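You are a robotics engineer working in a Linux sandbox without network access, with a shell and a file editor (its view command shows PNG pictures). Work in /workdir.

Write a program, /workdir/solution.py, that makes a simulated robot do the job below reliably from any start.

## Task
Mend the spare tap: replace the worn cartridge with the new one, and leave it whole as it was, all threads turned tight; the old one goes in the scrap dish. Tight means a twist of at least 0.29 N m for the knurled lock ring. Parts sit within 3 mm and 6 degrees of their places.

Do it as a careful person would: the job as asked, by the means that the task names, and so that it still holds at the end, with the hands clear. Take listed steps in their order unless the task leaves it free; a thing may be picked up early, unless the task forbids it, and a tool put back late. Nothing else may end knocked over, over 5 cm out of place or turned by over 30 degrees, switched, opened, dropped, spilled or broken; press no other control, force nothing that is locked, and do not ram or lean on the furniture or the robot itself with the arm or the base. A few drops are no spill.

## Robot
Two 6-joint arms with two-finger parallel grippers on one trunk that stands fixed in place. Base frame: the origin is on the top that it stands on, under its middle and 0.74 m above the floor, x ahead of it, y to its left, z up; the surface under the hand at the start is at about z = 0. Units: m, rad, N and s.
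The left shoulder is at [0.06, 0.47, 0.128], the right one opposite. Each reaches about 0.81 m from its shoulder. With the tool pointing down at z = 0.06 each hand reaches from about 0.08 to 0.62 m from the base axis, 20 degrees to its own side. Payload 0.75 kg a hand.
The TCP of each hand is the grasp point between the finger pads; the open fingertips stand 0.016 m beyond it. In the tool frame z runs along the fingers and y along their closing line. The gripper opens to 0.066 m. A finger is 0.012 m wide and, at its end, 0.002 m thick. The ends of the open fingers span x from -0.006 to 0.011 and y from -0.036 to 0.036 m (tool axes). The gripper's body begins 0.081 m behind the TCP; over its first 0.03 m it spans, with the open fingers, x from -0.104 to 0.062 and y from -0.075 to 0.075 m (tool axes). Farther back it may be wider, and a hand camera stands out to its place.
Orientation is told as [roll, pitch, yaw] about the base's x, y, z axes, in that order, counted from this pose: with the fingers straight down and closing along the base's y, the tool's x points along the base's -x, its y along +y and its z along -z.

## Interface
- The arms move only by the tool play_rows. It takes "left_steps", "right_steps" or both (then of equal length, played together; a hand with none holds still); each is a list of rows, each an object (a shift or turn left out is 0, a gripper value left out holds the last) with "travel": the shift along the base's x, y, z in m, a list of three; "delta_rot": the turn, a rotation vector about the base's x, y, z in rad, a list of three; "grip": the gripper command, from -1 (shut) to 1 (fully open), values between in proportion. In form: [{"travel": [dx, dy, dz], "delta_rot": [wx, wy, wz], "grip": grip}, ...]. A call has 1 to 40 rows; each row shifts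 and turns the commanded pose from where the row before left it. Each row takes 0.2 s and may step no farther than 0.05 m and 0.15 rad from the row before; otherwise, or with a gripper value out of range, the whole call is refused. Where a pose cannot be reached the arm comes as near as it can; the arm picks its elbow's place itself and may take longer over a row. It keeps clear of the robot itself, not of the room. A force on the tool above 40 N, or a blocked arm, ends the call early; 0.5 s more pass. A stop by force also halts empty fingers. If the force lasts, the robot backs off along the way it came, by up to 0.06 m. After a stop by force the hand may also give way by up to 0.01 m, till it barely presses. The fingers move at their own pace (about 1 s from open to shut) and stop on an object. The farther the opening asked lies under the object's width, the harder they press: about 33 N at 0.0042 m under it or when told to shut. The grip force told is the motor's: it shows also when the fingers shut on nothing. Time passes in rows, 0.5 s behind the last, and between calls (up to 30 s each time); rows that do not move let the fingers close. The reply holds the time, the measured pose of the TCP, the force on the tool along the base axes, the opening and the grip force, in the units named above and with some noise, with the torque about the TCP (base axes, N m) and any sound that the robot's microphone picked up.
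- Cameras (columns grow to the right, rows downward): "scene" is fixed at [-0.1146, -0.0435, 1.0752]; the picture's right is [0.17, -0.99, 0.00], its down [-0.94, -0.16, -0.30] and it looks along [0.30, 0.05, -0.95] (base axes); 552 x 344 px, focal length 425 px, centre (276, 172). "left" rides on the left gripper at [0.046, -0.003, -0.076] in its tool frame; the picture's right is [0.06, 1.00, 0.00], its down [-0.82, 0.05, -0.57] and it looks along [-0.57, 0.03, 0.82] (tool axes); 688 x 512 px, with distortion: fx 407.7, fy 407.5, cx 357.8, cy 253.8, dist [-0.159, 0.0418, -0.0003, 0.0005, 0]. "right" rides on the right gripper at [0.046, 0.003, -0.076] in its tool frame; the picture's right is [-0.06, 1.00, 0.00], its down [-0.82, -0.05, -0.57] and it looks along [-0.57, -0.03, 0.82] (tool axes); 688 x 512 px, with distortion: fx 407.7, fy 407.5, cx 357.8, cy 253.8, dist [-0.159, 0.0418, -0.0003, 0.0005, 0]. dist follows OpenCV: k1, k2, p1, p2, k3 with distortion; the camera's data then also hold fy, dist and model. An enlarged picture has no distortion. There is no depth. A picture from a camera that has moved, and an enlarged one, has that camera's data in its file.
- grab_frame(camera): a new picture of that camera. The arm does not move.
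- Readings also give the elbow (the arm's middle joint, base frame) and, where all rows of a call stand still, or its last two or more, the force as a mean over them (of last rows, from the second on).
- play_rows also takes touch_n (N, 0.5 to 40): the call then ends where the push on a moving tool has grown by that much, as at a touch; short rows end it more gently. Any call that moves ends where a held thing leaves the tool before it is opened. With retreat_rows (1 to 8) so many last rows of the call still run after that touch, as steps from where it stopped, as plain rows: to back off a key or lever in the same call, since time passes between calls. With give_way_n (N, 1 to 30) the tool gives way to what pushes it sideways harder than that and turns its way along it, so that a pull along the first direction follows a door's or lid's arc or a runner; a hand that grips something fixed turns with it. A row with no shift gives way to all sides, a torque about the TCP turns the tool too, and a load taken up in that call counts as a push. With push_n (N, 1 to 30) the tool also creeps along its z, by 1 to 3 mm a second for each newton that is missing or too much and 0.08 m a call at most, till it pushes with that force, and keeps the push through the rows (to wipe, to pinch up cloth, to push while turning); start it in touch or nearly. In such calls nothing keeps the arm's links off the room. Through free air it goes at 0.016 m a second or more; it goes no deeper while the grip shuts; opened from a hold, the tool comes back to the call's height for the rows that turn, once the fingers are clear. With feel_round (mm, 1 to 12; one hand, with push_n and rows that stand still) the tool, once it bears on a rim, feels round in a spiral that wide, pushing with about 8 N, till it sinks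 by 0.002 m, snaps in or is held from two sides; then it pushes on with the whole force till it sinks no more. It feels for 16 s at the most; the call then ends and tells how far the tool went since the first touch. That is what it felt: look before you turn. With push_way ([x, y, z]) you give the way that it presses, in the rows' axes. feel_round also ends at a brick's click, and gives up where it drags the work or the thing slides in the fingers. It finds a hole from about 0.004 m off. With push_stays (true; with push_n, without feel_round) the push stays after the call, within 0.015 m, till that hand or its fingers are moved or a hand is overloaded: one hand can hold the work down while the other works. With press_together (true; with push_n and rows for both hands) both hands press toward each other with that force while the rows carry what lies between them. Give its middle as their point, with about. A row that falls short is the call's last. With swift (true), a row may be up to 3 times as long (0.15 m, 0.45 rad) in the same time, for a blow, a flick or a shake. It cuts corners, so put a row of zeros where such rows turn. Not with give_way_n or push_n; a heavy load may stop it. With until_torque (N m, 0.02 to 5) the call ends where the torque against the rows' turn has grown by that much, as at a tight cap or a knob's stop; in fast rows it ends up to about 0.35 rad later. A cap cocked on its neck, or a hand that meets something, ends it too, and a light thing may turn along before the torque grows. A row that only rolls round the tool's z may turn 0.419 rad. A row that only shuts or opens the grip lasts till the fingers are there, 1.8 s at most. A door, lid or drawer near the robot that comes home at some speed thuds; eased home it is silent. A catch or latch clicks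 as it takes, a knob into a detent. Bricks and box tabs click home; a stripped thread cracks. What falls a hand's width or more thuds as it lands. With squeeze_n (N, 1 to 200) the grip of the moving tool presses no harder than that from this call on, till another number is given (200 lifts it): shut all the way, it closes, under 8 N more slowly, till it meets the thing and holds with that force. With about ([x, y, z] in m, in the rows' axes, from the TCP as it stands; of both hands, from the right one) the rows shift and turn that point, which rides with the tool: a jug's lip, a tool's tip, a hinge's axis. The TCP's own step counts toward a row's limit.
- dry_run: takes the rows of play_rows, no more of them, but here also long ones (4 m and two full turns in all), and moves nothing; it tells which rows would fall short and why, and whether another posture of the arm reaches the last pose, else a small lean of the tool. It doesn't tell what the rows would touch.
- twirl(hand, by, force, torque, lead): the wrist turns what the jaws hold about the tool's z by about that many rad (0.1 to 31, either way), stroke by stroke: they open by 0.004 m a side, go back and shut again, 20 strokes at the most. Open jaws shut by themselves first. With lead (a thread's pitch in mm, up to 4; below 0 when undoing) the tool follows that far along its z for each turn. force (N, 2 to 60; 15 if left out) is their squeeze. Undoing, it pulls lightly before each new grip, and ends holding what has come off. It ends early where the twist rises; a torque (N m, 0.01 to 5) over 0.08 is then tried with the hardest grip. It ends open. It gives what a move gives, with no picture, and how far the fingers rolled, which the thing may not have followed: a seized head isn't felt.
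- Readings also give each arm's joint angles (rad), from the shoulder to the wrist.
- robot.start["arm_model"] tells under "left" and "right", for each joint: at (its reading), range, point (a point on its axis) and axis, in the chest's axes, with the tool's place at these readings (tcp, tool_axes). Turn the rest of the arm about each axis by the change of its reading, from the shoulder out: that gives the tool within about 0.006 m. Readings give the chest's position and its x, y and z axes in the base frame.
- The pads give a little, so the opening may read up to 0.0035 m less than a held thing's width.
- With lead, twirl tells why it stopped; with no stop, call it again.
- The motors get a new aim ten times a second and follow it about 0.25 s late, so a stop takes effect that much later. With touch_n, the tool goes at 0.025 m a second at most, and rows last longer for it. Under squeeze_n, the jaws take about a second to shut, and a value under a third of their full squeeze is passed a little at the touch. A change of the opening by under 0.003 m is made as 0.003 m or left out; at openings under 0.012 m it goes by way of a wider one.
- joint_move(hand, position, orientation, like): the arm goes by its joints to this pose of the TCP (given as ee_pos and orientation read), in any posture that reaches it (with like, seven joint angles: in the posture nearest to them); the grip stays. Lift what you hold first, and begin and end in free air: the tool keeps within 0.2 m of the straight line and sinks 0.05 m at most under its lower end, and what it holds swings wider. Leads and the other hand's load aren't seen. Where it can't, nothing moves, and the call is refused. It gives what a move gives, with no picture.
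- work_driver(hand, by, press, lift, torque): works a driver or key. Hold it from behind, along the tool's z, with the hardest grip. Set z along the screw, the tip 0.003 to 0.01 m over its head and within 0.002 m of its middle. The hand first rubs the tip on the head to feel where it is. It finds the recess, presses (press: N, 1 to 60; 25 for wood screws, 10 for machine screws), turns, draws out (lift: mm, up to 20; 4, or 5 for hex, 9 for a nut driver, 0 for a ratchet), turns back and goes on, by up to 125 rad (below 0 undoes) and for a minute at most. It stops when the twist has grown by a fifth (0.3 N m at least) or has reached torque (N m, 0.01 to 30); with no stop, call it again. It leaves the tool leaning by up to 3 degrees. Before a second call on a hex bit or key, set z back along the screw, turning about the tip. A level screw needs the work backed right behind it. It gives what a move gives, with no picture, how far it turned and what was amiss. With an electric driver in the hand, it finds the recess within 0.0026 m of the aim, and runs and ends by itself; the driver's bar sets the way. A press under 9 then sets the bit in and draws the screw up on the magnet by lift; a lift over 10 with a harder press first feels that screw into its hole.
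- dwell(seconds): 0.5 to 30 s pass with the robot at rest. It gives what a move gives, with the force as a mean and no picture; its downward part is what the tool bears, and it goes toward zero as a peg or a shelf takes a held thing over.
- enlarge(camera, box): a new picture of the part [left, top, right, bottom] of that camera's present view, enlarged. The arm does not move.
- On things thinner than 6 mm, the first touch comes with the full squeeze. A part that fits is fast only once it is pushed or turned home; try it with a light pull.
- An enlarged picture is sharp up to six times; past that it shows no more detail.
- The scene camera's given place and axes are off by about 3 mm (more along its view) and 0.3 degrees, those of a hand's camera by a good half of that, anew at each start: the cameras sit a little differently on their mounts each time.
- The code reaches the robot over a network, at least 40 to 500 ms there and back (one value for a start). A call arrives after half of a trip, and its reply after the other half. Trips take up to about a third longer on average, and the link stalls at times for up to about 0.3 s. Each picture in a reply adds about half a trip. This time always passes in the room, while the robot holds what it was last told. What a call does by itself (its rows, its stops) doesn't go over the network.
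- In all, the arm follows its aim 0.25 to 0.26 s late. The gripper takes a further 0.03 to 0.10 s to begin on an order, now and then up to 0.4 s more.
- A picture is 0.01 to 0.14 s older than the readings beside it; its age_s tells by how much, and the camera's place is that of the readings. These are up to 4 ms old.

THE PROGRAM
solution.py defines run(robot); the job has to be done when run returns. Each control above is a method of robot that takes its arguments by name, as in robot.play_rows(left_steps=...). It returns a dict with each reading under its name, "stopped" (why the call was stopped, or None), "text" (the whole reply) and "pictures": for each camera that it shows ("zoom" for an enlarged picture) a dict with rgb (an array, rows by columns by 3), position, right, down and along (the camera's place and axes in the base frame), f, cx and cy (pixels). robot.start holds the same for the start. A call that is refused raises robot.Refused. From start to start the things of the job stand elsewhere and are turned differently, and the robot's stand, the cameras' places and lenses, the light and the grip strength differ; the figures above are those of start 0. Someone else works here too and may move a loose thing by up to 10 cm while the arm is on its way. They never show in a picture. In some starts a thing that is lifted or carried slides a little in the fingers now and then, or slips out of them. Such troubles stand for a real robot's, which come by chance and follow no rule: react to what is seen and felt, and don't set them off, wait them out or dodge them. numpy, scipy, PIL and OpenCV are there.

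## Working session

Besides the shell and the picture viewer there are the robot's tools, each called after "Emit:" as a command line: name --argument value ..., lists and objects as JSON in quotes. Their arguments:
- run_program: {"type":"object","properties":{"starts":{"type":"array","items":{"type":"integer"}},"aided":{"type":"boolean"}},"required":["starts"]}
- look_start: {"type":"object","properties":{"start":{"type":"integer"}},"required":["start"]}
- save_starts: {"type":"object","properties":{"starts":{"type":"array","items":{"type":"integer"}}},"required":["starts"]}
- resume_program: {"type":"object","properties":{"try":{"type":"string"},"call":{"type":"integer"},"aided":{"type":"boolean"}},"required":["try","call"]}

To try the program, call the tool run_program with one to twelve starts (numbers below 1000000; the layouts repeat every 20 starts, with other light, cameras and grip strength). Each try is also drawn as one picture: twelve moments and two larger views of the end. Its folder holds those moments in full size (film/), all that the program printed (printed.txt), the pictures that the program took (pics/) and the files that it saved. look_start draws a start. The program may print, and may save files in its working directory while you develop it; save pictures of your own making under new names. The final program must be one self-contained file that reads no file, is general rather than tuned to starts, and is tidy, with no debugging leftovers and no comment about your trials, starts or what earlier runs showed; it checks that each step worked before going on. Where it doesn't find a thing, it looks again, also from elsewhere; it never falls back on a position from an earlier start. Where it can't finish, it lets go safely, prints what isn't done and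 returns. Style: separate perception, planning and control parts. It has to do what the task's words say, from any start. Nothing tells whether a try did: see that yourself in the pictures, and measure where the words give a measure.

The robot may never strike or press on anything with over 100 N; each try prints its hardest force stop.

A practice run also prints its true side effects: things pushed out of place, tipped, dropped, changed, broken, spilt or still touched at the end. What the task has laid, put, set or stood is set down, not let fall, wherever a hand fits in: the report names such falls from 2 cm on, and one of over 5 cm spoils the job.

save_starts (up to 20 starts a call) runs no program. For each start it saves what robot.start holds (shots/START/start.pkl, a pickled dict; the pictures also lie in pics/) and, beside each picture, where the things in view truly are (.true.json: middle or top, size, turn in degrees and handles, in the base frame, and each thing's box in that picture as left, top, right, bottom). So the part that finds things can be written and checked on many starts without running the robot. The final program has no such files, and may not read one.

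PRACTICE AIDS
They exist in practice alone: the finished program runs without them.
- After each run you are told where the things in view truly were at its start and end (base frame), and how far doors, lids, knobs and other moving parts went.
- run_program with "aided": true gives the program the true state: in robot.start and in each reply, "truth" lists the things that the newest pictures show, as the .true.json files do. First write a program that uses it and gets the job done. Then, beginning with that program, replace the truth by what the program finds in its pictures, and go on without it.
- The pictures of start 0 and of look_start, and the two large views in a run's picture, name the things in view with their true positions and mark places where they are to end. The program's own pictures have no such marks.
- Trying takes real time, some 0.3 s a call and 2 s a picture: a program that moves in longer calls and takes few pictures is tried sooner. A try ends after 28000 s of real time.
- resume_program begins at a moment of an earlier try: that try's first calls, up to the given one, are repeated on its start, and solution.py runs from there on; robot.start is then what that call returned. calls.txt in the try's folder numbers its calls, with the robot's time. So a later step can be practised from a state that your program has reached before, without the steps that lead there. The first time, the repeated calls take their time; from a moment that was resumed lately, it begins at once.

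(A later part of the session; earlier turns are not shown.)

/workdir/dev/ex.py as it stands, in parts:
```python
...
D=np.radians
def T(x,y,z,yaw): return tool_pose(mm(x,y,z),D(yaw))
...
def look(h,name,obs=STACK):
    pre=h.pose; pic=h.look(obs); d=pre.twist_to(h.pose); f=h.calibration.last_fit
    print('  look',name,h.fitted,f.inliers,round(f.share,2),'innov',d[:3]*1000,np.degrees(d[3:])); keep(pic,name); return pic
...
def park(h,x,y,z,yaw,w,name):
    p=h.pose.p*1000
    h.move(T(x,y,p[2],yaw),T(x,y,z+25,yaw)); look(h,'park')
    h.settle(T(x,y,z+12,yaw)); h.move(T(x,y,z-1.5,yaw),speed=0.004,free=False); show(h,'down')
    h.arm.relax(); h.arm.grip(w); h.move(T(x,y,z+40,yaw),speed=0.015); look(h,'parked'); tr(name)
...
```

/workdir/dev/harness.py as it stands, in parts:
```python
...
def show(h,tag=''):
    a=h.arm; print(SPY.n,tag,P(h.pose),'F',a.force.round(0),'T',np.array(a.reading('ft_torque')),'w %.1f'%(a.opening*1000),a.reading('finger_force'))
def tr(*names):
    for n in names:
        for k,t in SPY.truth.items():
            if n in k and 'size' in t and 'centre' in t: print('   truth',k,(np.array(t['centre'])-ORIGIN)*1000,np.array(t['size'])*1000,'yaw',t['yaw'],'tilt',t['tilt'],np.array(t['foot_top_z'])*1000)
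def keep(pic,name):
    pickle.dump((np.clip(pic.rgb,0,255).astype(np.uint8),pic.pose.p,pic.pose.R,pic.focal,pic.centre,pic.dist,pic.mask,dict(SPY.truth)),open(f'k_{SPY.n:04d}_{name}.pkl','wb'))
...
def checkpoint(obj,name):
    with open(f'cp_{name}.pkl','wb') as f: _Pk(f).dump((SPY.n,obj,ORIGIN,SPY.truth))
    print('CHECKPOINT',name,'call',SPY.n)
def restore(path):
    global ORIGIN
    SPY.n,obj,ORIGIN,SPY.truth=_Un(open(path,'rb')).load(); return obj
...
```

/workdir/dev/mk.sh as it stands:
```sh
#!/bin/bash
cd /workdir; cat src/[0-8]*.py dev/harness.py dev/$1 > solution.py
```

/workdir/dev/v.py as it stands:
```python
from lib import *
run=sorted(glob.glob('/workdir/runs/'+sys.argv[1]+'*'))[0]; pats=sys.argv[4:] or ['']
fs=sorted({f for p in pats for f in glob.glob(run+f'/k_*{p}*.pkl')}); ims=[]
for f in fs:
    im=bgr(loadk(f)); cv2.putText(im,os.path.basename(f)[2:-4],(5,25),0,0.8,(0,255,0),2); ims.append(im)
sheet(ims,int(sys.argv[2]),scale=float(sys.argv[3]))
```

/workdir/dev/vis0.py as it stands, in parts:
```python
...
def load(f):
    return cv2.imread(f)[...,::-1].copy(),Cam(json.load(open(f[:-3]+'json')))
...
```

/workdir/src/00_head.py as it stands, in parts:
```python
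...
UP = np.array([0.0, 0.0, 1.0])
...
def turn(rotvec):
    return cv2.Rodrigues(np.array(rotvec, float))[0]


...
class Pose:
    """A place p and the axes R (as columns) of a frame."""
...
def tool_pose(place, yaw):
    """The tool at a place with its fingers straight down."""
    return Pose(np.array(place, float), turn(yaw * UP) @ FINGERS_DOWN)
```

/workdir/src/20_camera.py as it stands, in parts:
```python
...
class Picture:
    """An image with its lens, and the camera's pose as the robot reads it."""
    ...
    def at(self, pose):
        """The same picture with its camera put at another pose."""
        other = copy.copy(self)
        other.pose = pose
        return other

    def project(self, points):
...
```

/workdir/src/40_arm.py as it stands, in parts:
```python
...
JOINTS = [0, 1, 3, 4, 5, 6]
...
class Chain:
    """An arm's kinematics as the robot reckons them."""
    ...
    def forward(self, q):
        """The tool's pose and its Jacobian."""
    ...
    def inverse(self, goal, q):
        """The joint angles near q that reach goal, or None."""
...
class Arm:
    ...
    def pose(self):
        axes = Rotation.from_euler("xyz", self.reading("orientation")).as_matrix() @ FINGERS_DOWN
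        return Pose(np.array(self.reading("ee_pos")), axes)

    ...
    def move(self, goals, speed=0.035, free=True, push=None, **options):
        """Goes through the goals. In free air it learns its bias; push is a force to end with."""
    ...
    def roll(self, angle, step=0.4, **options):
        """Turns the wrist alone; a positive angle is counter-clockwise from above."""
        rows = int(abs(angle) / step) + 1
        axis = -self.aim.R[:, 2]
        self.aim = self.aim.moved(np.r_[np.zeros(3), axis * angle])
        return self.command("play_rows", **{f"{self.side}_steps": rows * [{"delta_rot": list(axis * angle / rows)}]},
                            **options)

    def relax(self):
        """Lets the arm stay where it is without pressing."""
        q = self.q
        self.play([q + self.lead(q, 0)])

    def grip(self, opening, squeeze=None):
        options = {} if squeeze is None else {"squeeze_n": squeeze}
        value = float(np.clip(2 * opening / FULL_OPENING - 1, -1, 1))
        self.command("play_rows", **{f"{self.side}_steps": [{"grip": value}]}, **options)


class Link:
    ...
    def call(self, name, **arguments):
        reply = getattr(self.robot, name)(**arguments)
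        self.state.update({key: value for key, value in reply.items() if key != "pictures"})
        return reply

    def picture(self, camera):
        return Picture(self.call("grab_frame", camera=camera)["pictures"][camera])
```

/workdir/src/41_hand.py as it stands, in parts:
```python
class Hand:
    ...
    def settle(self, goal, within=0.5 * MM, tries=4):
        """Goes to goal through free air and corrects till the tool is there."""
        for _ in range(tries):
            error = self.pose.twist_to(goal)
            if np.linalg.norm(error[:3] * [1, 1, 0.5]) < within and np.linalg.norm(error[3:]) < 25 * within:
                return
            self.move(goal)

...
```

```bash
cd /workdir; cat runs/010_start12/notes.txt; cd dev; python v.py 010 3 0.6 s_ up off
```

```text
129 back [  0.88  -0.34 133.83] yaw -134.6 tilt [0.03 0.02] F [ 0.  1. -1.] T [-0.02  0.11  0.03] w 65.9 0.0
  look back False 60 0.71 innov [-0.25 -0.52 -0.21] [ 0.14 -0.03 -0.39]
131 shut [  0.03  -0.36 133.84] yaw -135.4 tilt [-0.1  0.3] F [-1.  0.  1.] T [ 0.11 -0.28  0.02] w 50.0 32.9
134 r3 [  0.05  -0.27 133.79] yaw -134.4 tilt [-0.1   0.32] F [-0.  1. -0.] T [ 0.23 -0.14 -0.35] w 50.0 32.4
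135 r3 [  0.05  -0.31 133.82] yaw -131.0 tilt [-0.14  0.28] F [-1.  3.  0.] T [ 0.41  0.12 -0.27] w 50.0 32.5
136 r3 [  0.12  -0.38 133.75] yaw -127.8 tilt [-0.11  0.23] F [-2.  3.  1.] T [ 0.36  0.08 -0.15] w 50.0 33.2
137 r3 [  0.08  -0.34 133.84] yaw -124.4 tilt [-0.15  0.2 ] F [-0.  0. -1.] T [ 0.5   0.   -0.09] w 50.0 32.5
138 r3 [  0.03  -0.4  133.87] yaw -121.2 tilt [-0.19  0.16] F [-1.  3.  0.] T [ 0.4   0.02 -0.11] w 50.0 33.2
139 r3 [ -0.01  -0.34 133.89] yaw -118.0 tilt [-0.17  0.16] F [ 0. -0. -0.] T [ 0.39  0.55 -0.06] w 50.0 32.6
140 r3 [ -0.04  -0.44 133.9 ] yaw -115.3 tilt [-0.16  0.16] F [-2.  7. -2.] T [-0.07  0.04 -0.11] w 50.0 32.9
141 r3 [ -0.1   -0.43 133.87] yaw -112.0 tilt [-0.19  0.2 ] F [ 0.  2. -0.] T [ 0.09  0.38 -0.04] w 50.0 32.7
142 r70 [  0.37  -1.18 134.07] yaw -42.3 tilt [0.13 0.17] F [ 2. -2.  1.] T [-0.19 -0.11 -0.05] w 50.0 33.1
143 r70 [  1.09  -1.36 134.32] yaw 27.8 tilt [0.03 0.7 ] F [2. 0. 8.] T [-0.17  0.11 -0.1 ] w 50.0 32.6
144 r70 [  1.51  -0.89 134.69] yaw 97.8 tilt [-0.25  0.93] F [-0.  5.  3.] T [ 0.06  0.3  -0.08] w 50.0 32.6
  look turned False 60 0.71 innov [-1.01  1.04  0.27] [-0.13 -0.11  0.89]
   truth knurled lock ring [  0.   0. 125.] [49. 49. 21.] yaw 143.0 tilt 0 [114. 135.]
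146 pull [  1.6   -0.53 134.87] yaw 98.6 tilt [-0.21  0.75] F [  6. -18. -11.] T [0.07 0.27 0.03] w 50.0 32.9
149 back [  1.44   3.49 135.84] yaw -134.8 tilt [-0.34  0.73] F [ 1. -4. -0.] T [-0.03  0.    0.02] w 60.1 0.1
  look back False 60 0.71 innov [-0.05 -0.89 -0.19] [ 0.1  -0.06 -0.58]
   truth knurled lock ring [  0.   0. 125.] [49. 49. 21.] yaw 143.0 tilt 0 [114. 135.]
152 settled [ -0.15   0.07 134.75] yaw -135.1 tilt [-0.07 -0.09] F [ 0. -2.  1.] T [ 0.16 -0.04  0.03] w 60.1 0.0
154 turned [  1.48  -0.65 135.45] yaw 98.3 tilt [-0.03  0.61] F [-1.  8. -0.] T [ 0.08  0.02 -0.09] w 49.7 31.8
155 pull [  1.5   -0.62 135.86] yaw 98.6 tilt [-0.05  0.66] F [ -3.   7. -17.] T [-0.3  -0.27 -0.01] w 49.7 31.9
158 back [  1.37   2.78 136.6 ] yaw -135.0 tilt [-0.06  0.51] F [ 1. -1. -0.] T [ 0.18 -0.06 -0.01] w 59.4 0.0
  look back False 60 0.71 innov [-0.26 -0.65 -0.1 ] [ 0.09 -0.04 -0.45]
   truth knurled lock ring [  0.   0. 126.] [49. 49. 21.] yaw 14.0 tilt 0 [115. 136.]
160 settled [ -0.07  -0.15 135.1 ] yaw -134.9 tilt [-0.13  0.14] F [-2.  5. -3.] T [0.03 0.03 0.02] w 59.4 0.1
162 turned [  1.71   0.25 136.48] yaw 98.6 tilt [-0.43  0.81] F [ 2. -1.  4.] T [-0.07  0.66 -0.04] w 48.6 33.2
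163 pull [  1.72   0.27 136.51] yaw 98.8 tilt [-0.43  0.83] F [ -4.   8. -16.] T [-0.44 -0.14  0.02] w 48.6 33.3
166 back [  1.63   3.33 137.22] yaw -134.9 tilt [-0.43  0.68] F [ 0. -0. -3.] T [-0.07 -0.03  0.01] w 59.4 0.1
  look back False 60 0.71 innov [-0.44 -0.58 -0.02] [ 0.07 -0.   -0.45]
   truth knurled lock ring [  0.   0. 127.] [49. 49. 21.] yaw -112.0 tilt 0 [116. 138.]
171 settled [ -0.24   0.8  136.36] yaw -134.8 tilt [0.02 0.13] F [ 0. -2. -1.] T [0.26 0.01 0.02] w 59.4 0.0
173 turned [  1.69  -1.47 137.58] yaw 98.1 tilt [0.01 0.27] F [-2.  4. -0.] T [-0.07  0.01 -0.08] w 49.0 30.8
174 pull [  1.61  -1.32 138.07] yaw 98.0 tilt [-0.09  0.37] F [ -3.  10. -14.] T [-0.3  -0.17 -0.02] w 49.0 30.2
177 back [  2.12   1.16 139.85] yaw -135.5 tilt [0.02 0.09] F [ 2. -4.  0.] T [ 0.06 -0.06 -0.03] w 59.8 0.1
  look back False 60 0.71 innov [-0.48 -0.68  0.06] [ 0.09  0.01 -0.48]
   truth knurled lock ring [  0.   0. 128.] [49. 49. 21.] yaw 125.0 tilt 0 [118. 139.]
182 settled [ -0.01   0.1  138.81] yaw -134.9 tilt [-0.03 -0.02] F [-4. 10. -4.] T [-0.27 -0.15  0.01] w 59.8 0.2
184 turned [  1.7   -1.15 139.81] yaw 98.6 tilt [0.   0.42] F [2. 0. 5.] T [ 0.04 -0.05 -0.04] w 49.7 32.9
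185 pull [  2.24  -1.42 142.18] yaw 99.0 tilt [0.17 0.42] F [-1.  4. -8.] T [-0.28 -0.02  0.  ] w 49.7 32.7
188 back [  1.85   1.03 142.98] yaw -134.3 tilt [0.16 0.03] F [ 0. -2.  0.] T [-0.08 -0.08 -0.03] w 59.8 0.0
  look back False 60 0.71 innov [-0.07 -0.48 -0.12] [ 0.1  -0.02 -0.53]
   truth knurled lock ring [  0.   0. 129.] [49. 49. 21.] yaw 5.0 tilt 0 [119. 140.]
193 settled [  0.08  -1.12 138.81] yaw -134.9 tilt [ 0.08 -0.2 ] F [ 0. -2. -1.] T [-0.09  0.08 -0.03] w 59.8 0.0
195 turned [  1.58  -0.33 139.05] yaw 98.7 tilt [-0.04  0.87] F [-2. 10. -2.] T [-0.12 -0.09 -0.06] w 50.0 32.8
196 pull [  2.02  -0.63 142.16] yaw 98.6 tilt [0.03 0.84] F [-2.  6. -8.] T [-0.33  0.   -0.06] w 50.0 32.7
  look off True 25 0.74 innov [-1.14  0.51  0.57] [-0.06 -0.1  -0.03]
   truth knurled lock ring [  1.  -2. 133.] [49. 49. 21.] yaw -122.0 tilt 1 [122. 145.]
CHECKPOINT f call 199
200 up [ -0.06   0.36 147.37] yaw 98.7 tilt [-0.17  0.36] F [  5. -15.   2.] T [0.27 0.07 0.  ] w 50.0 33.0
203 up [ -1.23   0.75 199.4 ] yaw 98.6 tilt [-0.04  0.07] F [ 0.  1. -2.] T [-0.13 -0.02 -0.03] w 50.0 32.7
  look up True 86 0.98 innov [-1.23  0.55  0.56] [-0.06 -0.26 -0.14]
   truth heat limit ring [ 44. 213.  23.] [31. 31.  9.] yaw -90.0 tilt 0 [18. 27.]
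   truth knurled lock ring [ -3.  -1. 190.] [49. 49. 21.] yaw -122.0 tilt 1 [179. 201.]
   truth thrust ring [  0.  -1. 128.] [36. 36.  5.] yaw -89.0 tilt 0 [126. 131.]
  look up True 70 0.75 innov [0.21 0.32 0.33] [ 0.06  0.06 -0.01]
CHECKPOINT g call 210
```

View /workdir/pics/z1.png

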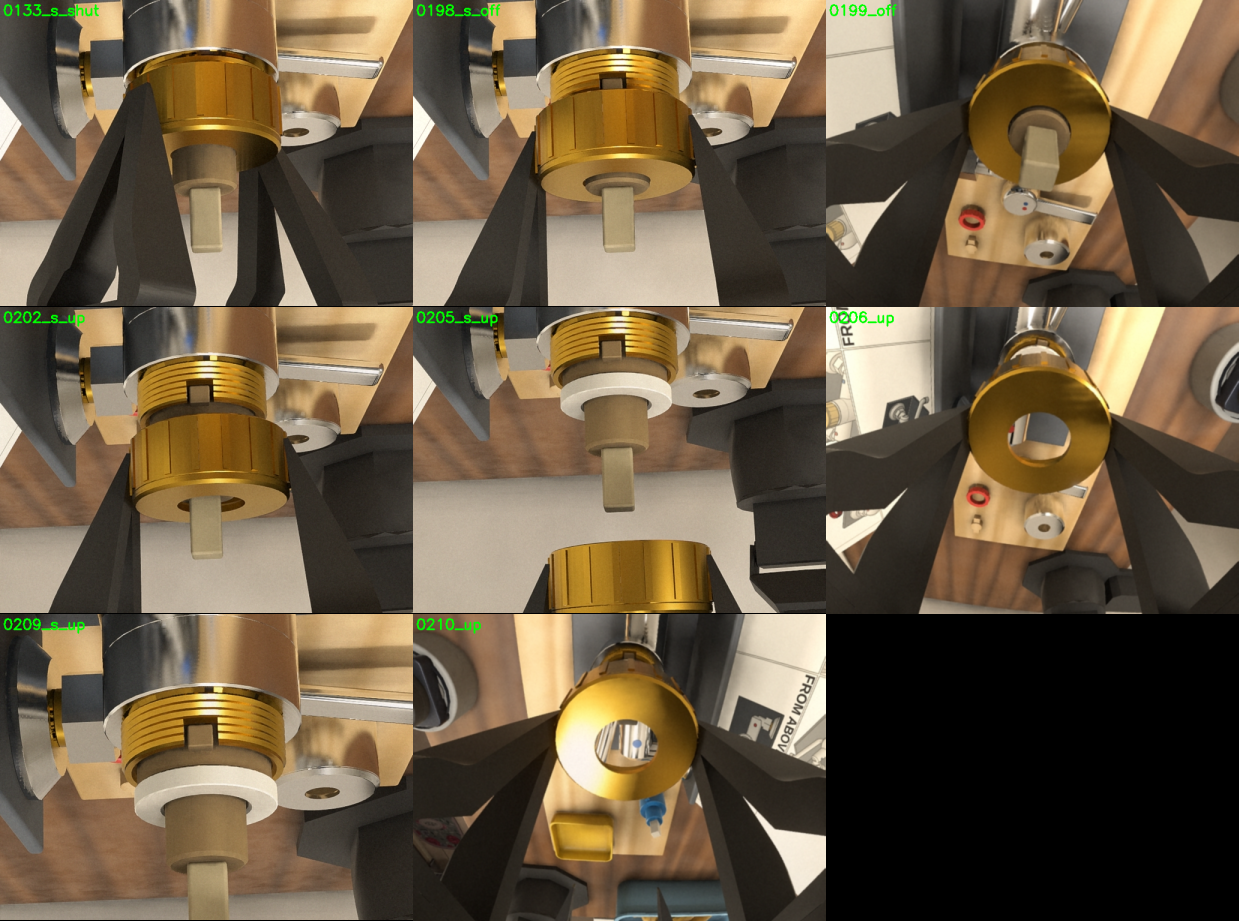

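```bash
cd /workdir/dev; cat > t2.py <<'E'
from lib import *
st=pickle.load(open('/workdir/shots/12/start.pkl','rb'))
for side in ('left','right'):
    c=Chain(st,side); print(side,c.limits.T)
    q0=np.array(st[side+'_joint angles'])[JOINTS]
    for xy in ((0.223,0.03),(0.173,-0.02)):
        for z in (0.13,0.16,0.18,0.2,0.22,0.24,0.26,0.28):
            yaw=-1.57 if side=='left' else 1.57
            q=c.inverse(tool_pose([0.25,0.2 if side=='left' else -0.2,0.2],yaw),q0)
            q=c.inverse(tool_pose([*xy,z],yaw),q)
            print(xy,z,q, None if q is None else np.linalg.svd(c.forward(q)[1][:3,:3])[1][-1].round(3))
L=pickle.load(open('/workdir/runs/010_start12/log.pkl','rb'))
for n,name,kw,d in L:
    for t in d.get('truth',[]):
        if t['name']=='tap stand' and name=='grab_frame': print(n,t['centre'],t['yaw'],end=';')
E
python t2.py
```

```text
left [[-3.05 -1.82  0.03 -3.05 -1.83 -3.05]
 [ 3.05  1.22  3.11  3.05  2.2   3.05]]
(0.223, 0.03) 0.13 [ 1.22  0.41  1.33 -0.    1.4  -0.36] 0.206
(0.223, 0.03) 0.16 [ 1.22  0.39  1.25 -0.    1.5  -0.36] 0.201
(0.223, 0.03) 0.18 [ 1.22  0.39  1.19 -0.    1.56 -0.36] 0.197
(0.223, 0.03) 0.2 [ 1.22  0.39  1.12 -0.    1.63 -0.36] 0.192
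(0.223, 0.03) 0.22 [ 1.22  0.4   1.04 -0.    1.7  -0.36] 0.185
(0.223, 0.03) 0.24 [ 1.22  0.42  0.95 -0.    1.78 -0.36] 0.177
(0.223, 0.03) 0.26 [ 1.22  0.44  0.84 -0.    1.86 -0.36] 0.165
(0.223, 0.03) 0.28 [ 1.22  0.48  0.7  -0.    1.96 -0.36] 0.15
(0.173, -0.02) 0.13 [ 1.34  0.53  1.12 -0.    1.48 -0.23] 0.191
(0.173, -0.02) 0.16 [ 1.34  0.53  1.03 -0.    1.58 -0.23] 0.184
(0.173, -0.02) 0.18 [ 1.34  0.53  0.96 -0.    1.65 -0.23] 0.177
(0.173, -0.02) 0.2 [ 1.34  0.54  0.87 -0.    1.73 -0.23] 0.169
(0.173, -0.02) 0.22 [ 1.34  0.57  0.77 -0.    1.81 -0.23] 0.158
(0.173, -0.02) 0.24 [ 1.34  0.6   0.63 -0.    1.91 -0.23] 0.143
(0.173, -0.02) 0.26 [ 1.34  0.68  0.41 -0.    2.05 -0.23] 0.116
(0.173, -0.02) 0.28 None None
right [[-3.05 -1.82  0.03 -3.05 -1.83 -3.05]
 [ 3.05  1.22  3.11  3.05  2.2   3.05]]
(0.223, 0.03) 0.13 [ 1.26  0.64  0.95 -0.    1.56 -0.31] 0.176
(0.223, 0.03) 0.16 [ 1.26  0.64  0.84 -0.    1.66 -0.31] 0.165
(0.223, 0.03) 0.18 [ 1.26  0.66  0.75 -0.    1.74 -0.31] 0.155
(0.223, 0.03) 0.2 [ 1.26  0.69  0.62 -0.    1.83 -0.31] 0.142
(0.223, 0.03) 0.22 [ 1.26  0.75  0.44 -0.    1.96 -0.31] 0.12
(0.223, 0.03) 0.24 None None
(0.223, 0.03) 0.26 None None
(0.223, 0.03) 0.28 None None
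(0.173, -0.02) 0.13 [ 1.32  0.39  1.36 -0.    1.39 -0.25] 0.207
(0.173, -0.02) 0.16 [ 1.32  0.37  1.28 -0.    1.49 -0.25] 0.203
(0.173, -0.02) 0.18 [ 1.32  0.37  1.22 -0.    1.55 -0.25] 0.2
(0.173, -0.02) 0.2 [ 1.32  0.37  1.15 -0.    1.62 -0.25] 0.195
(0.173, -0.02) 0.22 [ 1.32  0.38  1.08 -0.    1.69 -0.25] 0.188
(0.173, -0.02) 0.24 [ 1.32  0.39  0.99 -0.    1.76 -0.25] 0.18
(0.173, -0.02) 0.26 [ 1.32  0.41  0.88 -0.    1.84 -0.25] 0.17
(0.173, -0.02) 0.28 [ 1.32  0.45  0.76 -0.    1.94 -0.25] 0.156
130 [0.231, 0.003, 0.065] -90.0;132 [0.231, 0.003, 0.065] -90.0;145 [0.231, 0.003, 0.065] -90.0;150 [0.231, 0.003, 0.065] -90.0;159 [0.231, 0.003, 0.065] -90.0;167 [0.231, 0.003, 0.065] -90.0;178 [0.231, 0.002, 0.065] -90.0;189 [0.231, 0.002, 0.065] -90.0;197 [0.231, 0.002, 0.065] -90.0;199 [0.231, 0.002, 0.065] -90.0;201 [0.231, 0.002, 0.065] -90.0;204 [0.231, 0.002, 0.065] -90.0;206 [0.231, 0.002, 0.065] -90.0;208 [0.231, 0.002, 0.065] -90.0;210 [0.231, 0.002, 0.065] -90.0;
```

```bash
cd /workdir; cat dev/ex.py - > dev/e9.py <<'E'
def lside(h,name,z=0.12,half=0.04):
    pic=h.link.picture('left').at(h.pose@h.mount); u=pic.project(np.array([0,0,z])); w=half*408/np.linalg.norm(pic.pose.p-[0,0,z])
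    v=float(np.clip(u[1],w,511-w))
    r=h.link.call('enlarge',camera='left',box=[int(u[0]-w*1.34),int(v-w),int(u[0]+w*1.34),int(v+w)])
    z=Picture(r['pictures']['zoom']); z.rgb=r['pictures']['zoom']['rgb']; keep(z.at(pic.pose),'s_'+name)
def main(robot):
    h,g=restore('/workdir/runs/010_start12/cp_g.pkl')
    a=h.arm
    park(h,-55,300,29,-90,0.066,'lock')
    h.move(T(-55,300,190,-90),T(0,0,190,-90)); look(h,'hover'); a.grip(0.050); h.settle(T(0,0,162,-90)); look(h,'hover')
    h.move(T(0,0,143,-90),speed=0.008); h.settle(T(0,0,143,-90)); show(h,'down')
    a.grip(0); show(h,'shut'); side(g,'shut',0.13,0.04); look(h,'shut')
    h.move(T(0,0,150,-90),speed=0.003,free=False); show(h,'up'); side(g,'up',0.13,0.04)
    h.move(T(0,0,195,-90),speed=0.008); show(h,'up'); look(h,'up'); tr('thrust','worn')
    h.move(T(45,285,195,-90),T(45,285,55,-90)); look(h,'peg'); h.settle(T(45,285,44,-90)); h.move(T(45,285,32,-90),speed=0.003,free=False); show(h,'peg'); look(h,'peg'); tr('thrust')
    a.relax(); a.grip(0.050); h.move(T(45,285,60,-90),speed=0.015); look(h,'parked'); tr('thrust')
    a.grip(0.066)
    h.move(T(20,220,190,-90)); look(h,'over')
    p=T(0,150,190,-90); h.move(Pose(p.p,turn([D(-45),0,0])@p.R)); look(h,'obs'); lside(h,'worn')
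    g.move(T(0,-100,200,90),T(0,0,200,90)); look(g,'hover'); g.arm.grip(0.04); g.settle(T(0,0,185,90)); look(g,'hover')
    checkpoint((h,g),'h')
    g.move(T(0,0,163,90),speed=0.008); g.settle(T(0,0,163,90)); show(g,'down'); g.arm.grip(0); show(g,'shut'); look(g,'shut'); lside(h,'shut',0.14)
    for f in (0,5,10,15):
        z0=g.pose.p[2]
        g.move(T(0,0,z0*1000+2,90),free=False,push=UP*f); show(g,f'pull {f}')
        if g.pose.p[2]>0.168: break
    lside(h,'pulled'); tr('worn')
    g.move(T(0,0,205,90),speed=0.004,free=False); show(g,'up'); lside(h,'up'); look(g,'up'); tr('worn','stand')
    checkpoint((h,g),'i')
    g.move(T(0,-100,205,90)); lside(h,'empty',0.11,0.03)
    g.move(T(-55,-275,205,90),T(-55,-275,110,90)); look(g,'dish'); g.move(T(-55,-275,84,90),speed=0.004,free=False); show(g,'down'); g.arm.relax(); g.arm.grip(0.066); g.move(T(-55,-275,130,90)); look(g,'dish'); tr('worn','dish')
    g.move(T(45,-185,130,120)); look(g,'new'); g.settle(T(45,-185,105,120)); look(g,'new'); tr('new')
    checkpoint((h,g),'j')
E
dev/mk.sh e9.py
```

```text
(no output)
```

Emit:
resume_program --try "010_start12" --call 210 --aided true

```text
start 12: the program ran to its end; ended at 525 s after 87 calls; force stops 0; side effects: none; picture: runs/011_start12/film.png
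truly, at the start (base frame, m): new cartridge middle [0.268, -0.155, 0.047], turned -60.0 degrees; cover dome middle [0.223, 0.03, 0.129], turned -90.0 degrees; tap handle middle [0.19, 0.03, 0.168], turned -90.0 degrees; scrap dish inside top [0.168, -0.245, 0.013], turned -90.0 degrees; tap stand middle [0.231, 0.003, 0.065], turned -90.0 degrees; tap leaflet middle [0.427, 0.045, 0.133], turned -90.0 degrees; tap parts board middle [0.208, 0.03, 0.01], turned -90.0 degrees; scrap dish middle [0.168, -0.245, 0.022], turned -90.0 degrees; yellow t-shirt middle [0.369, -0.507, 0.037], its own corners (two of the hem, then the upper outer ends) [[0.373, -0.586, 0.006], [0.365, -0.514, 0.006], [0.467, -0.458, 0.006], [0.292, -0.562, 0.006]], the middle of its top edge [0.392, -0.423, 0.01], 21% lying open; washing basket middle [0.378, -0.51, 0.04], turned 0.0 degrees; filter leaflet middle [0.667, 0.03, 0.133], turned -90.0 degrees
truly, at the end (base frame, m): new cartridge middle [0.268, -0.155, 0.047], turned -60.0 degrees; thrust ring middle [0.268, 0.313, 0.021], turned -90.0 degrees; heat limit ring middle [0.267, 0.243, 0.023], turned -90.0 degrees; knurled lock ring middle [0.168, 0.33, 0.02], turned 50.0 degrees; cover dome middle [0.168, 0.257, 0.029], turned -90.0 degrees; tap handle middle [0.18, 0.189, 0.025], turned -90.0 degrees; worn cartridge middle [0.168, -0.242, 0.051], turned -90.0 degrees; scrap dish inside top [0.168, -0.245, 0.013], turned -90.0 degrees; scrap dish middle [0.168, -0.245, 0.022], turned -90.0 degrees; tap stand middle [0.231, 0.002, 0.065], turned -90.0 degrees; tap parts board middle [0.208, 0.03, 0.01], turned -90.0 degrees; tap leaflet middle [0.427, 0.045, 0.133], turned -90.0 degrees; yellow t-shirt middle [0.369, -0.507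, 0.037], its own corners (two of the hem, then the upper outer ends) [[0.373, -0.586, 0.006], [0.365, -0.514, 0.006], [0.467, -0.458, 0.006], [0.292, -0.562, 0.006]], the middle of its top edge [0.392, -0.423, 0.01], 21% lying open; washing basket middle [0.378, -0.51, 0.04], turned 0.0 degrees; filter leaflet middle [0.667, 0.03, 0.133], turned -90.0 degrees
```

```bash
cd /workdir; cat runs/011_start12/notes.txt; cd dev; python v.py 011 4 0.5 s_ up shut dish new peg
```

```text
  look park True 63 0.74 innov [ 0.5  -2.29 -0.54] [ 0.01  0.18 -0.22]
214 down [-54.44 299.13  29.4 ] yaw -90.2 tilt [-0.12  0.11] F [-1.  3. 14.] T [ 0.37  0.17 -0.03] w 50.0 32.4
  look parked True 84 0.79 innov [ 0.64 -1.87 -0.02] [-0.02  0.11  0.01]
   truth knurled lock ring [-55. 300.  20.] [49. 49. 21.] yaw 50.0 tilt 0 [ 9. 30.]
  look hover True 82 0.74 innov [0.64 2.69 0.3 ] [ 0.13 -0.09  0.12]
  look hover True 51 0.68 innov [ 0.07 -0.31 -0.08] [0.06 0.08 0.  ]
231 down [  0.54  -0.23 143.69] yaw -89.8 tilt [ 0.06 -0.18] F [-1.  0. -1.] T [-0.19 -0.13 -0.01] w 50.0 0.1
232 shut [  0.52  -0.23 143.8 ] yaw -89.8 tilt [-0.06 -0.24] F [-0. -0. -1.] T [-0.15 -0.16 -0.01] w 34.9 33.3
  look shut False 51 0.68 innov [ 0.23 -0.03  0.14] [ 0.07 -0.02 -0.04]
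236 up [  0.05   0.82 148.87] yaw -89.8 tilt [-0.17  0.17] F [-2.  4. -3.] T [-0.17  0.03 -0.01] w 34.9 32.8
239 up [  0.33   0.14 196.18] yaw -89.9 tilt [0.02 0.01] F [-2.  6. -4.] T [-0.2  -0.14 -0.01] w 34.9 33.3
  look up True 44 0.71 innov [ 0.06 -0.18  0.09] [ 0.1   0.01 -0.04]
   truth thrust ring [  0.   0. 181.] [36. 36.  5.] yaw -89.0 tilt 0 [178. 184.]
   truth worn cartridge [  0.  -1. 128.] [41. 35. 75.] yaw -89.0 tilt 0 [ 91. 166.]
  look peg True 44 0.98 innov [ 0.43  0.4  -0.42] [ 0.18 -0.08 -0.13]
244 peg [ 45.28 285.09  35.04] yaw -90.2 tilt [0.15 0.02] F [-5.  6. 11.] T [-0.15 -0.07  0.04] w 34.9 33.2
  look peg True 33 0.94 innov [ 0.12 -0.48 -0.16] [ 0.06 -0.04 -0.02]
   truth thrust ring [ 45. 282.  21.] [36. 36.  5.] yaw -90.0 tilt 0 [18. 23.]
  look parked True 59 0.89 innov [ 0.04 -1.23 -0.44] [ 0.12 -0.05 -0.02]
   truth thrust ring [ 45. 283.  21.] [36. 36.  5.] yaw -90.0 tilt 0 [18. 23.]
  look over True 177 0.83 innov [0.75 2.03 0.97] [-0.08  0.27 -0.08]
  look obs True 87 0.74 innov [ 0.3  -1.26  1.16] [ 0.03  0.11 -0.23]
  look hover True 95 0.84 innov [ 1.17  2.13 -0.75] [0.03 0.02 0.07]
  look hover True 67 0.86 innov [-0.04  0.39 -0.37] [0.08 0.01 0.04]
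CHECKPOINT h call 263
268 down [  0.07   0.17 162.96] yaw 90.0 tilt [0.01 0.04] F [ 6. 15.  6.] T [-0.32  0.12  0.02] w 40.0 0.0
269 shut [  0.45   0.41 164.37] yaw 90.0 tilt [0.15 0.36] F [0. 3. 0.] T [ 0.08 -0.05 -0.03] w 9.0 33.2
  look shut True 33 0.77 innov [ 0.01 -0.11 -0.27] [ 0.05 -0.04  0.09]
273 pull 0 [  0.44   0.39 164.36] yaw 89.9 tilt [ 0.01 -0.11] F [ -5. -15.  -6.] T [ 0.31 -0.02 -0.02] w 9.0 32.9
274 pull 5 [  0.03   0.06 168.26] yaw 89.9 tilt [0.06 0.28] F [ 5. 13. -1.] T [0.01 0.04 0.  ] w 9.0 33.3
   truth worn cartridge [  0.  -1. 133.] [41. 35. 75.] yaw -90.0 tilt 0 [ 95. 170.]
277 up [ -0.45  -0.71 208.25] yaw 89.9 tilt [-0.01  0.17] F [ -5. -18. -10.] T [ 0.31 -0.09 -0.03] w 9.0 33.0
  look up True 35 0.85 innov [ 0.04 -0.   -0.11] [ 0.1  -0.03  0.07]
   truth worn cartridge [ -1.  -2. 173.] [41. 35. 75.] yaw -90.0 tilt 0 [135. 210.]
   truth tap stand [  8. -28.  65.] [274. 125. 112.] yaw -90.0 tilt 0 [  9. 121.]
CHECKPOINT i call 280
  look dish True 71 1.0 innov [-1.77 -1.35  0.75] [-0.02 -0.13  0.15]
286 down [ -55.26 -274.4    86.76] yaw 89.8 tilt [0.11 0.1 ] F [ 2.  4. 13.] T [-0.37  0.35 -0.01] w 9.0 32.8
  look dish True 137 0.95 innov [ 0.06  0.32 -0.03] [-0.06  0.01  0.1 ]
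   truth worn cartridge [ -55. -272.   51.] [41. 35. 75.] yaw -90.0 tilt 0 [13. 88.]
   truth scrap dish [ -55. -275.   22.] [95. 95. 25.] yaw -90.0 tilt 0 [ 9. 34.]
  look new True 84 0.74 innov [ 1.33  0.48 -1.55] [0.13 0.39 0.05]
  look new True 77 0.8 innov [ 0.28 -0.44 -0.73] [0.03 0.13 0.02]
   truth new cartridge [  45. -185.   47.] [41. 35. 75.] yaw -60.0 tilt 0 [ 9. 84.]
CHECKPOINT j call 297
```

View /workdir/pics/z1.png

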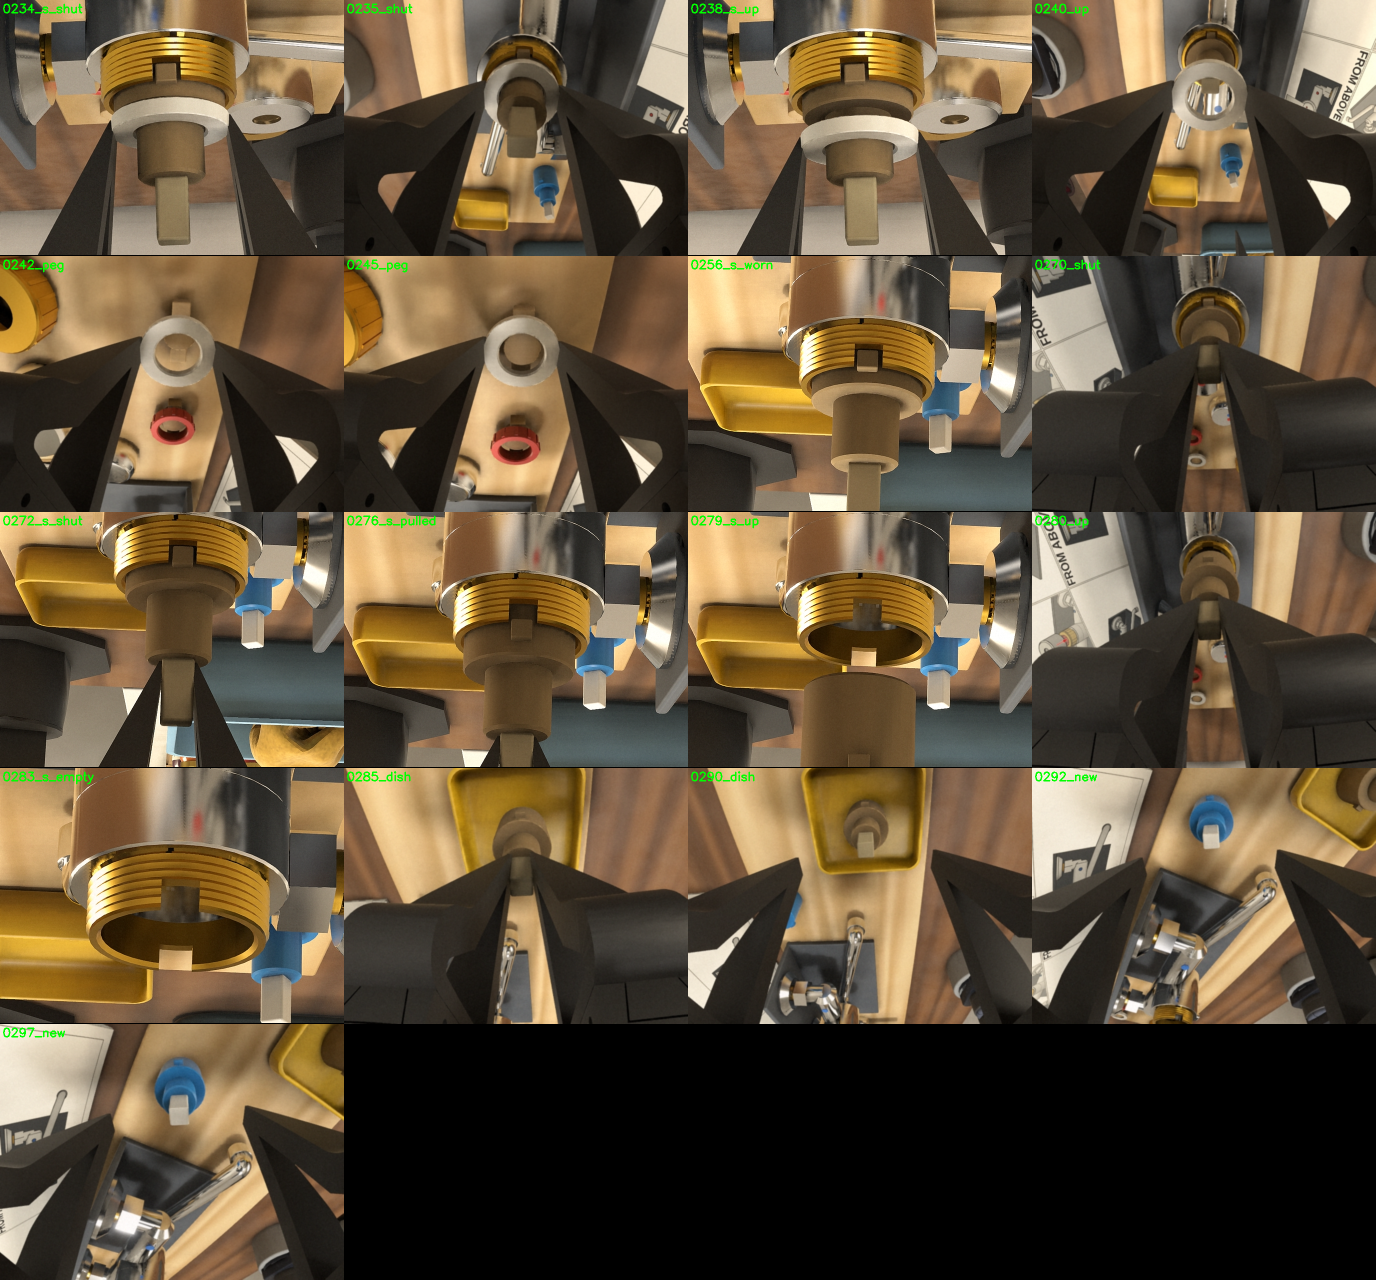

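```bash
cd /workdir; sed -n '/^def lside/,/keep(z.at/p' dev/e9.py | tail -5 >> dev/ex.py; cat dev/ex.py - > dev/e10.py <<'E'
def press(h,goal,name,forces=(0,4,8,12)):
    for f in forces:
        h.move(goal,speed=0.003,free=False,push=-UP*f); show(h,f'{name} {f}')
def main(robot):
    h,g=restore('/workdir/runs/011_start12/cp_j.pkl')
    g.arm.grip(0.04); g.move(T(45,-185,82,120),speed=0.008); g.settle(T(45,-185,82,120)); g.arm.grip(0); show(g,'shut'); look(g,'shut')
    g.move(T(45,-185,110,120),speed=0.01); g.move(T(0,-120,205,90),T(0,0,205,90)); look(g,'hover'); g.settle(T(0,0,200,90)); look(g,'hover'); lside(h,'above'); tr('new')
    checkpoint((h,g),'k')
    g.move(T(0,0,190,90),speed=0.003,free=False); show(g,'in'); lside(h,'in'); tr('new')
    g.move(T(0,0,174,90),speed=0.003,free=False); show(g,'in'); lside(h,'in'); tr('new')
    press(g,T(0,0,163,90),'home',(0,5)); lside(h,'home'); tr('new')
    g.arm.relax(); g.arm.grip(0.04); g.move(T(0,0,195,90),speed=0.01); lside(h,'left'); look(g,'left'); tr('new')
    g.arm.grip(0.066); g.move(T(0,-150,200,90)); p=T(0,-150,190,90); g.move(Pose(p.p,turn([D(45),0,0])@p.R)); look(g,'g')
    checkpoint((h,g),'l')
    a=h.arm
    h.move(T(20,220,190,-90),T(45,285,70,-90)); look(h,'peg'); a.grip(0.05); h.settle(T(45,283,55,-90)); look(h,'peg')
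    h.move(T(45,283,35,-90),speed=0.008); h.settle(T(45,283,35,-90)); a.grip(0); show(h,'shut'); h.move(T(45,283,60,-90),speed=0.008); look(h,'held'); tr('thrust')
    h.move(T(45,283,190,-90),T(0,0,190,-90)); look(h,'hover'); h.settle(T(0,0,168,-90)); look(h,'hover'); side(g,'hover',0.145,0.04); tr('thrust')
    checkpoint((h,g),'m')
    h.move(T(0,0,142,-90),speed=0.003,free=False); show(h,'down'); side(g,'down',0.135,0.04); tr('thrust')
    a.relax(); a.grip(0.05); h.move(T(0,0,190,-90),speed=0.01); look(h,'left'); tr('thrust')
    a.grip(0.066); h.move(T(-55,300,190,-90),T(-55,300,65,-90)); look(h,'lock'); h.settle(T(-55,300,50,-90)); look(h,'lock')
    h.move(T(-55,300,29,-90),speed=0.008); h.settle(T(-55,300,29,-90)); a.grip(0); show(h,'shut'); h.move(T(-55,300,60,-90),speed=0.008); look(h,'held'); tr('lock')
    h.move(T(-55,300,195,-90),T(0,0,195,-90)); look(h,'hover'); h.settle(T(0,0,170,-90)); look(h,'hover'); side(g,'hover',0.145,0.04); tr('lock')
    checkpoint((h,g),'n')
    h.move(T(0,0,150,-90),speed=0.003,free=False); show(h,'down'); side(g,'down',0.13,0.04); tr('lock')
    h.move(T(0,0,138,-90),speed=0.003,free=False); show(h,'down'); side(g,'down',0.13,0.04); tr('lock')
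    for k in range(4): a.roll(D(45)); show(h,'ccw')
    side(g,'down',0.13,0.04); tr('lock')
    checkpoint((h,g),'o')
E
dev/mk.sh e10.py
```

```text
(no output)
```

Emit:
resume_program --try "011_start12" --call 297 --aided true

```text
start 12: the program ran to its end; ended at 692 s after 100 calls; force stops 0; side effects: mx nut is still touched; picture: runs/012_start12/film.png
truly, at the start (base frame, m): new cartridge middle [0.268, -0.155, 0.047], turned -60.0 degrees; cover dome middle [0.223, 0.03, 0.129], turned -90.0 degrees; tap handle middle [0.19, 0.03, 0.168], turned -90.0 degrees; scrap dish inside top [0.168, -0.245, 0.013], turned -90.0 degrees; tap stand middle [0.231, 0.003, 0.065], turned -90.0 degrees; tap leaflet middle [0.427, 0.045, 0.133], turned -90.0 degrees; tap parts board middle [0.208, 0.03, 0.01], turned -90.0 degrees; scrap dish middle [0.168, -0.245, 0.022], turned -90.0 degrees; yellow t-shirt middle [0.369, -0.507, 0.037], its own corners (two of the hem, then the upper outer ends) [[0.373, -0.586, 0.006], [0.365, -0.514, 0.006], [0.467, -0.458, 0.006], [0.292, -0.562, 0.006]], the middle of its top edge [0.392, -0.423, 0.01], 21% lying open; washing basket middle [0.378, -0.51, 0.04], turned 0.0 degrees; filter leaflet middle [0.667, 0.03, 0.133], turned -90.0 degrees
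truly, at the end (base frame, m): new cartridge middle [0.223, 0.029, 0.128], turned -89.0 degrees; thrust ring middle [0.223, 0.029, 0.128], turned -90.0 degrees; heat limit ring middle [0.267, 0.243, 0.023], turned -90.0 degrees; knurled lock ring middle [0.223, 0.029, 0.131], turned -131.0 degrees; cover dome middle [0.168, 0.257, 0.029], turned -90.0 degrees; tap handle middle [0.18, 0.189, 0.025], turned -90.0 degrees; worn cartridge middle [0.168, -0.242, 0.051], turned -90.0 degrees; scrap dish inside top [0.168, -0.245, 0.013], turned -90.0 degrees; tap stand middle [0.23, 0.002, 0.065], turned -90.0 degrees; tap parts board middle [0.208, 0.03, 0.01], turned -90.0 degrees; tap leaflet middle [0.427, 0.045, 0.133], turned -90.0 degrees; scrap dish middle [0.168, -0.245, 0.022], turned -90.0 degrees; filter leaflet middle [0.667, 0.03, 0.133], turned -90.0 degrees; yellow t-shirt middle [0.369, -0.507, 0.037], its own corners (two of the hem, then the upper outer ends) [[0.373, -0.586, 0.006], [0.365, -0.514, 0.006], [0.467, -0.458, 0.006], [0.292, -0.562, 0.006]], the middle of its top edge [0.392, -0.423, 0.01], 21% lying open
```

```bash
cd /workdir; cat runs/012_start12/notes.txt; cd dev; python v.py 012 4 0.5 s_ hover held
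```

```text
304 shut [  45.08 -185.17   81.48] yaw 120.1 tilt [-0.02  0.04] F [-1. -1.  0.] T [0.01 0.   0.02] w 9.0 33.4
  look shut False 77 0.8 innov [ 0.23 -0.06 -0.24] [ 0.1  -0.05  0.03]
  look hover True 37 0.93 innov [ 1.22  0.85 -1.32] [ 0.13 -0.03  0.04]
  look hover True 42 1.0 innov [ 0.01 -0.01 -0.21] [0.12 0.02 0.06]
   truth new cartridge [ -2.  -2. 167.] [41. 35. 75.] yaw -90.0 tilt 1 [129. 204.]
CHECKPOINT k call 315
316 in [  0.32   0.84 192.  ] yaw 89.9 tilt [0.14 0.31] F [0. 2. 0.] T [-0.22  0.08  0.01] w 9.0 32.9
   truth new cartridge [ -1.   0. 157.] [41. 35. 75.] yaw -90.0 tilt 1 [119. 195.]
319 in [  0.5   -0.25 182.41] yaw 89.9 tilt [0.28 0.85] F [ -5. -17.  -8.] T [ 0.3  -0.15 -0.01] w 9.0 32.9
   truth new cartridge [ -1.  -1. 148.] [41. 35. 75.] yaw -90.0 tilt 1 [110. 186.]
322 home 0 [  0.55   0.55 163.52] yaw 90.0 tilt [0.3  0.34] F [2. 6. 9.] T [-0.41  0.04 -0.02] w 9.0 32.8
323 home 5 [  1.     0.46 163.39] yaw 90.0 tilt [-0.06  0.08] F [-1. -9.  1.] T [ 0.07 -0.13  0.03] w 9.0 32.9
   truth new cartridge [ -1.  -1. 129.] [41. 35. 75.] yaw -90.0 tilt 1 [ 91. 166.]
  look left True 66 0.85 innov [-0.57  0.38 -0.84] [-0.01 -0.23  0.01]
   truth new cartridge [  0.  -1. 128.] [41. 35. 75.] yaw -90.0 tilt 0 [ 91. 166.]
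  look g True 99 0.79 innov [0.7  1.21 0.02] [ 0.27 -0.09  0.08]
CHECKPOINT l call 335
  look peg True 87 0.84 innov [-0.29 -2.6  -1.89] [ 0.07 -0.23 -0.04]
  look peg True 55 0.9 innov [ 0.18 -0.2   0.03] [ 0.08 -0.03 -0.05]
348 shut [ 44.9  282.92  35.01] yaw -90.1 tilt [-0.08  0.06] F [ 1. -1. -0.] T [-0.14 -0.03  0.06] w 34.9 33.4
  look held True 45 0.96 innov [ 0.23 -0.42 -0.02] [ 0.07  0.04 -0.04]
   truth thrust ring [ 44. 284.  44.] [36. 36.  5.] yaw -90.0 tilt 0 [42. 47.]
  look hover True 41 0.69 innov [ 0.21 -1.35  1.51] [0.15 0.12 0.03]
  look hover True 38 0.64 innov [-0.07 -0.09  0.08] [ 0.09  0.   -0.06]
   truth thrust ring [  0.   2. 150.] [36. 36.  5.] yaw -90.0 tilt 1 [147. 153.]
CHECKPOINT m call 359
360 down [  0.31  -1.21 146.5 ] yaw -89.9 tilt [ 0.18 -0.67] F [ 3. -8.  8.] T [0.18 0.24 0.02] w 34.6 33.6
   truth thrust ring [  0.   0. 128.] [36. 36.  5.] yaw -90.0 tilt 0 [126. 131.]
  look left True 65 0.71 innov [0.22 0.68 0.13] [ 0.01 -0.02 -0.04]
   truth thrust ring [  0.   0. 128.] [36. 36.  5.] yaw -90.0 tilt 0 [126. 131.]
  look lock True 86 0.82 innov [ 0.52 -2.1  -0.37] [-0.02  0.58 -0.19]
  look lock True 68 0.77 innov [ 0.87 -0.84  0.49] [ 0.02 -0.02 -0.02]
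374 shut [-54.7  299.7   29.09] yaw -90.0 tilt [-0.14  0.13] F [-0. -2.  0.] T [ 0.16 -0.08 -0.02] w 50.0 32.7
  look held True 69 0.78 innov [ 0.64 -0.07  0.09] [ 0.09  0.08 -0.03]
   truth knurled lock ring [-56. 301.  51.] [49. 49. 21.] yaw 50.0 tilt 0 [40. 62.]
  look hover True 65 0.71 innov [ 0.85  1.73 -0.75] [-0.01 -0.34  0.14]
  look hover True 58 0.7 innov [-0.24  0.24  0.17] [ 0.08 -0.06 -0.09]
   truth knurled lock ring [ -2.  -1. 161.] [49. 49. 21.] yaw 49.0 tilt 0 [150. 172.]
CHECKPOINT n call 385
386 down [ -0.11  -1.4  151.82] yaw -90.1 tilt [ 0.08 -0.13] F [ 3. -9.  2.] T [ 0.21  0.15 -0.02] w 50.0 32.8
   truth knurled lock ring [ -1.  -2. 143.] [49. 49. 21.] yaw 49.0 tilt 0 [132. 154.]
389 down [  1.23   0.44 138.05] yaw -89.9 tilt [ 0.21 -0.2 ] F [-0.  6. -9.] T [-0.42 -0.07 -0.05] w 50.0 32.6
   truth knurled lock ring [  0.  -1. 130.] [49. 49. 21.] yaw 50.0 tilt 0 [119. 140.]
392 ccw [  0.72  -0.25 138.57] yaw -45.5 tilt [ 0.32 -0.09] F [ 2. -0. -3.] T [-0.2   0.01 -0.02] w 50.0 32.5
393 ccw [  1.03  -0.73 138.97] yaw -0.5 tilt [0.31 0.03] F [ 0.  1. -3.] T [-0.01 -0.08 -0.04] w 50.0 32.7
394 ccw [  1.92  -1.26 139.5 ] yaw 44.5 tilt [0.24 0.06] F [-1.  2. -4.] T [-0.02 -0.13  0.01] w 50.0 33.1
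395 ccw [  2.75  -0.97 139.55] yaw 89.4 tilt [0.08 0.03] F [ 0. -2.  1.] T [-0.03 -0.14 -0.03] w 50.0 32.6
   truth knurled lock ring [  0.  -1. 131.] [49. 49. 21.] yaw -131.0 tilt 2 [119. 142.]
CHECKPOINT o call 397
```

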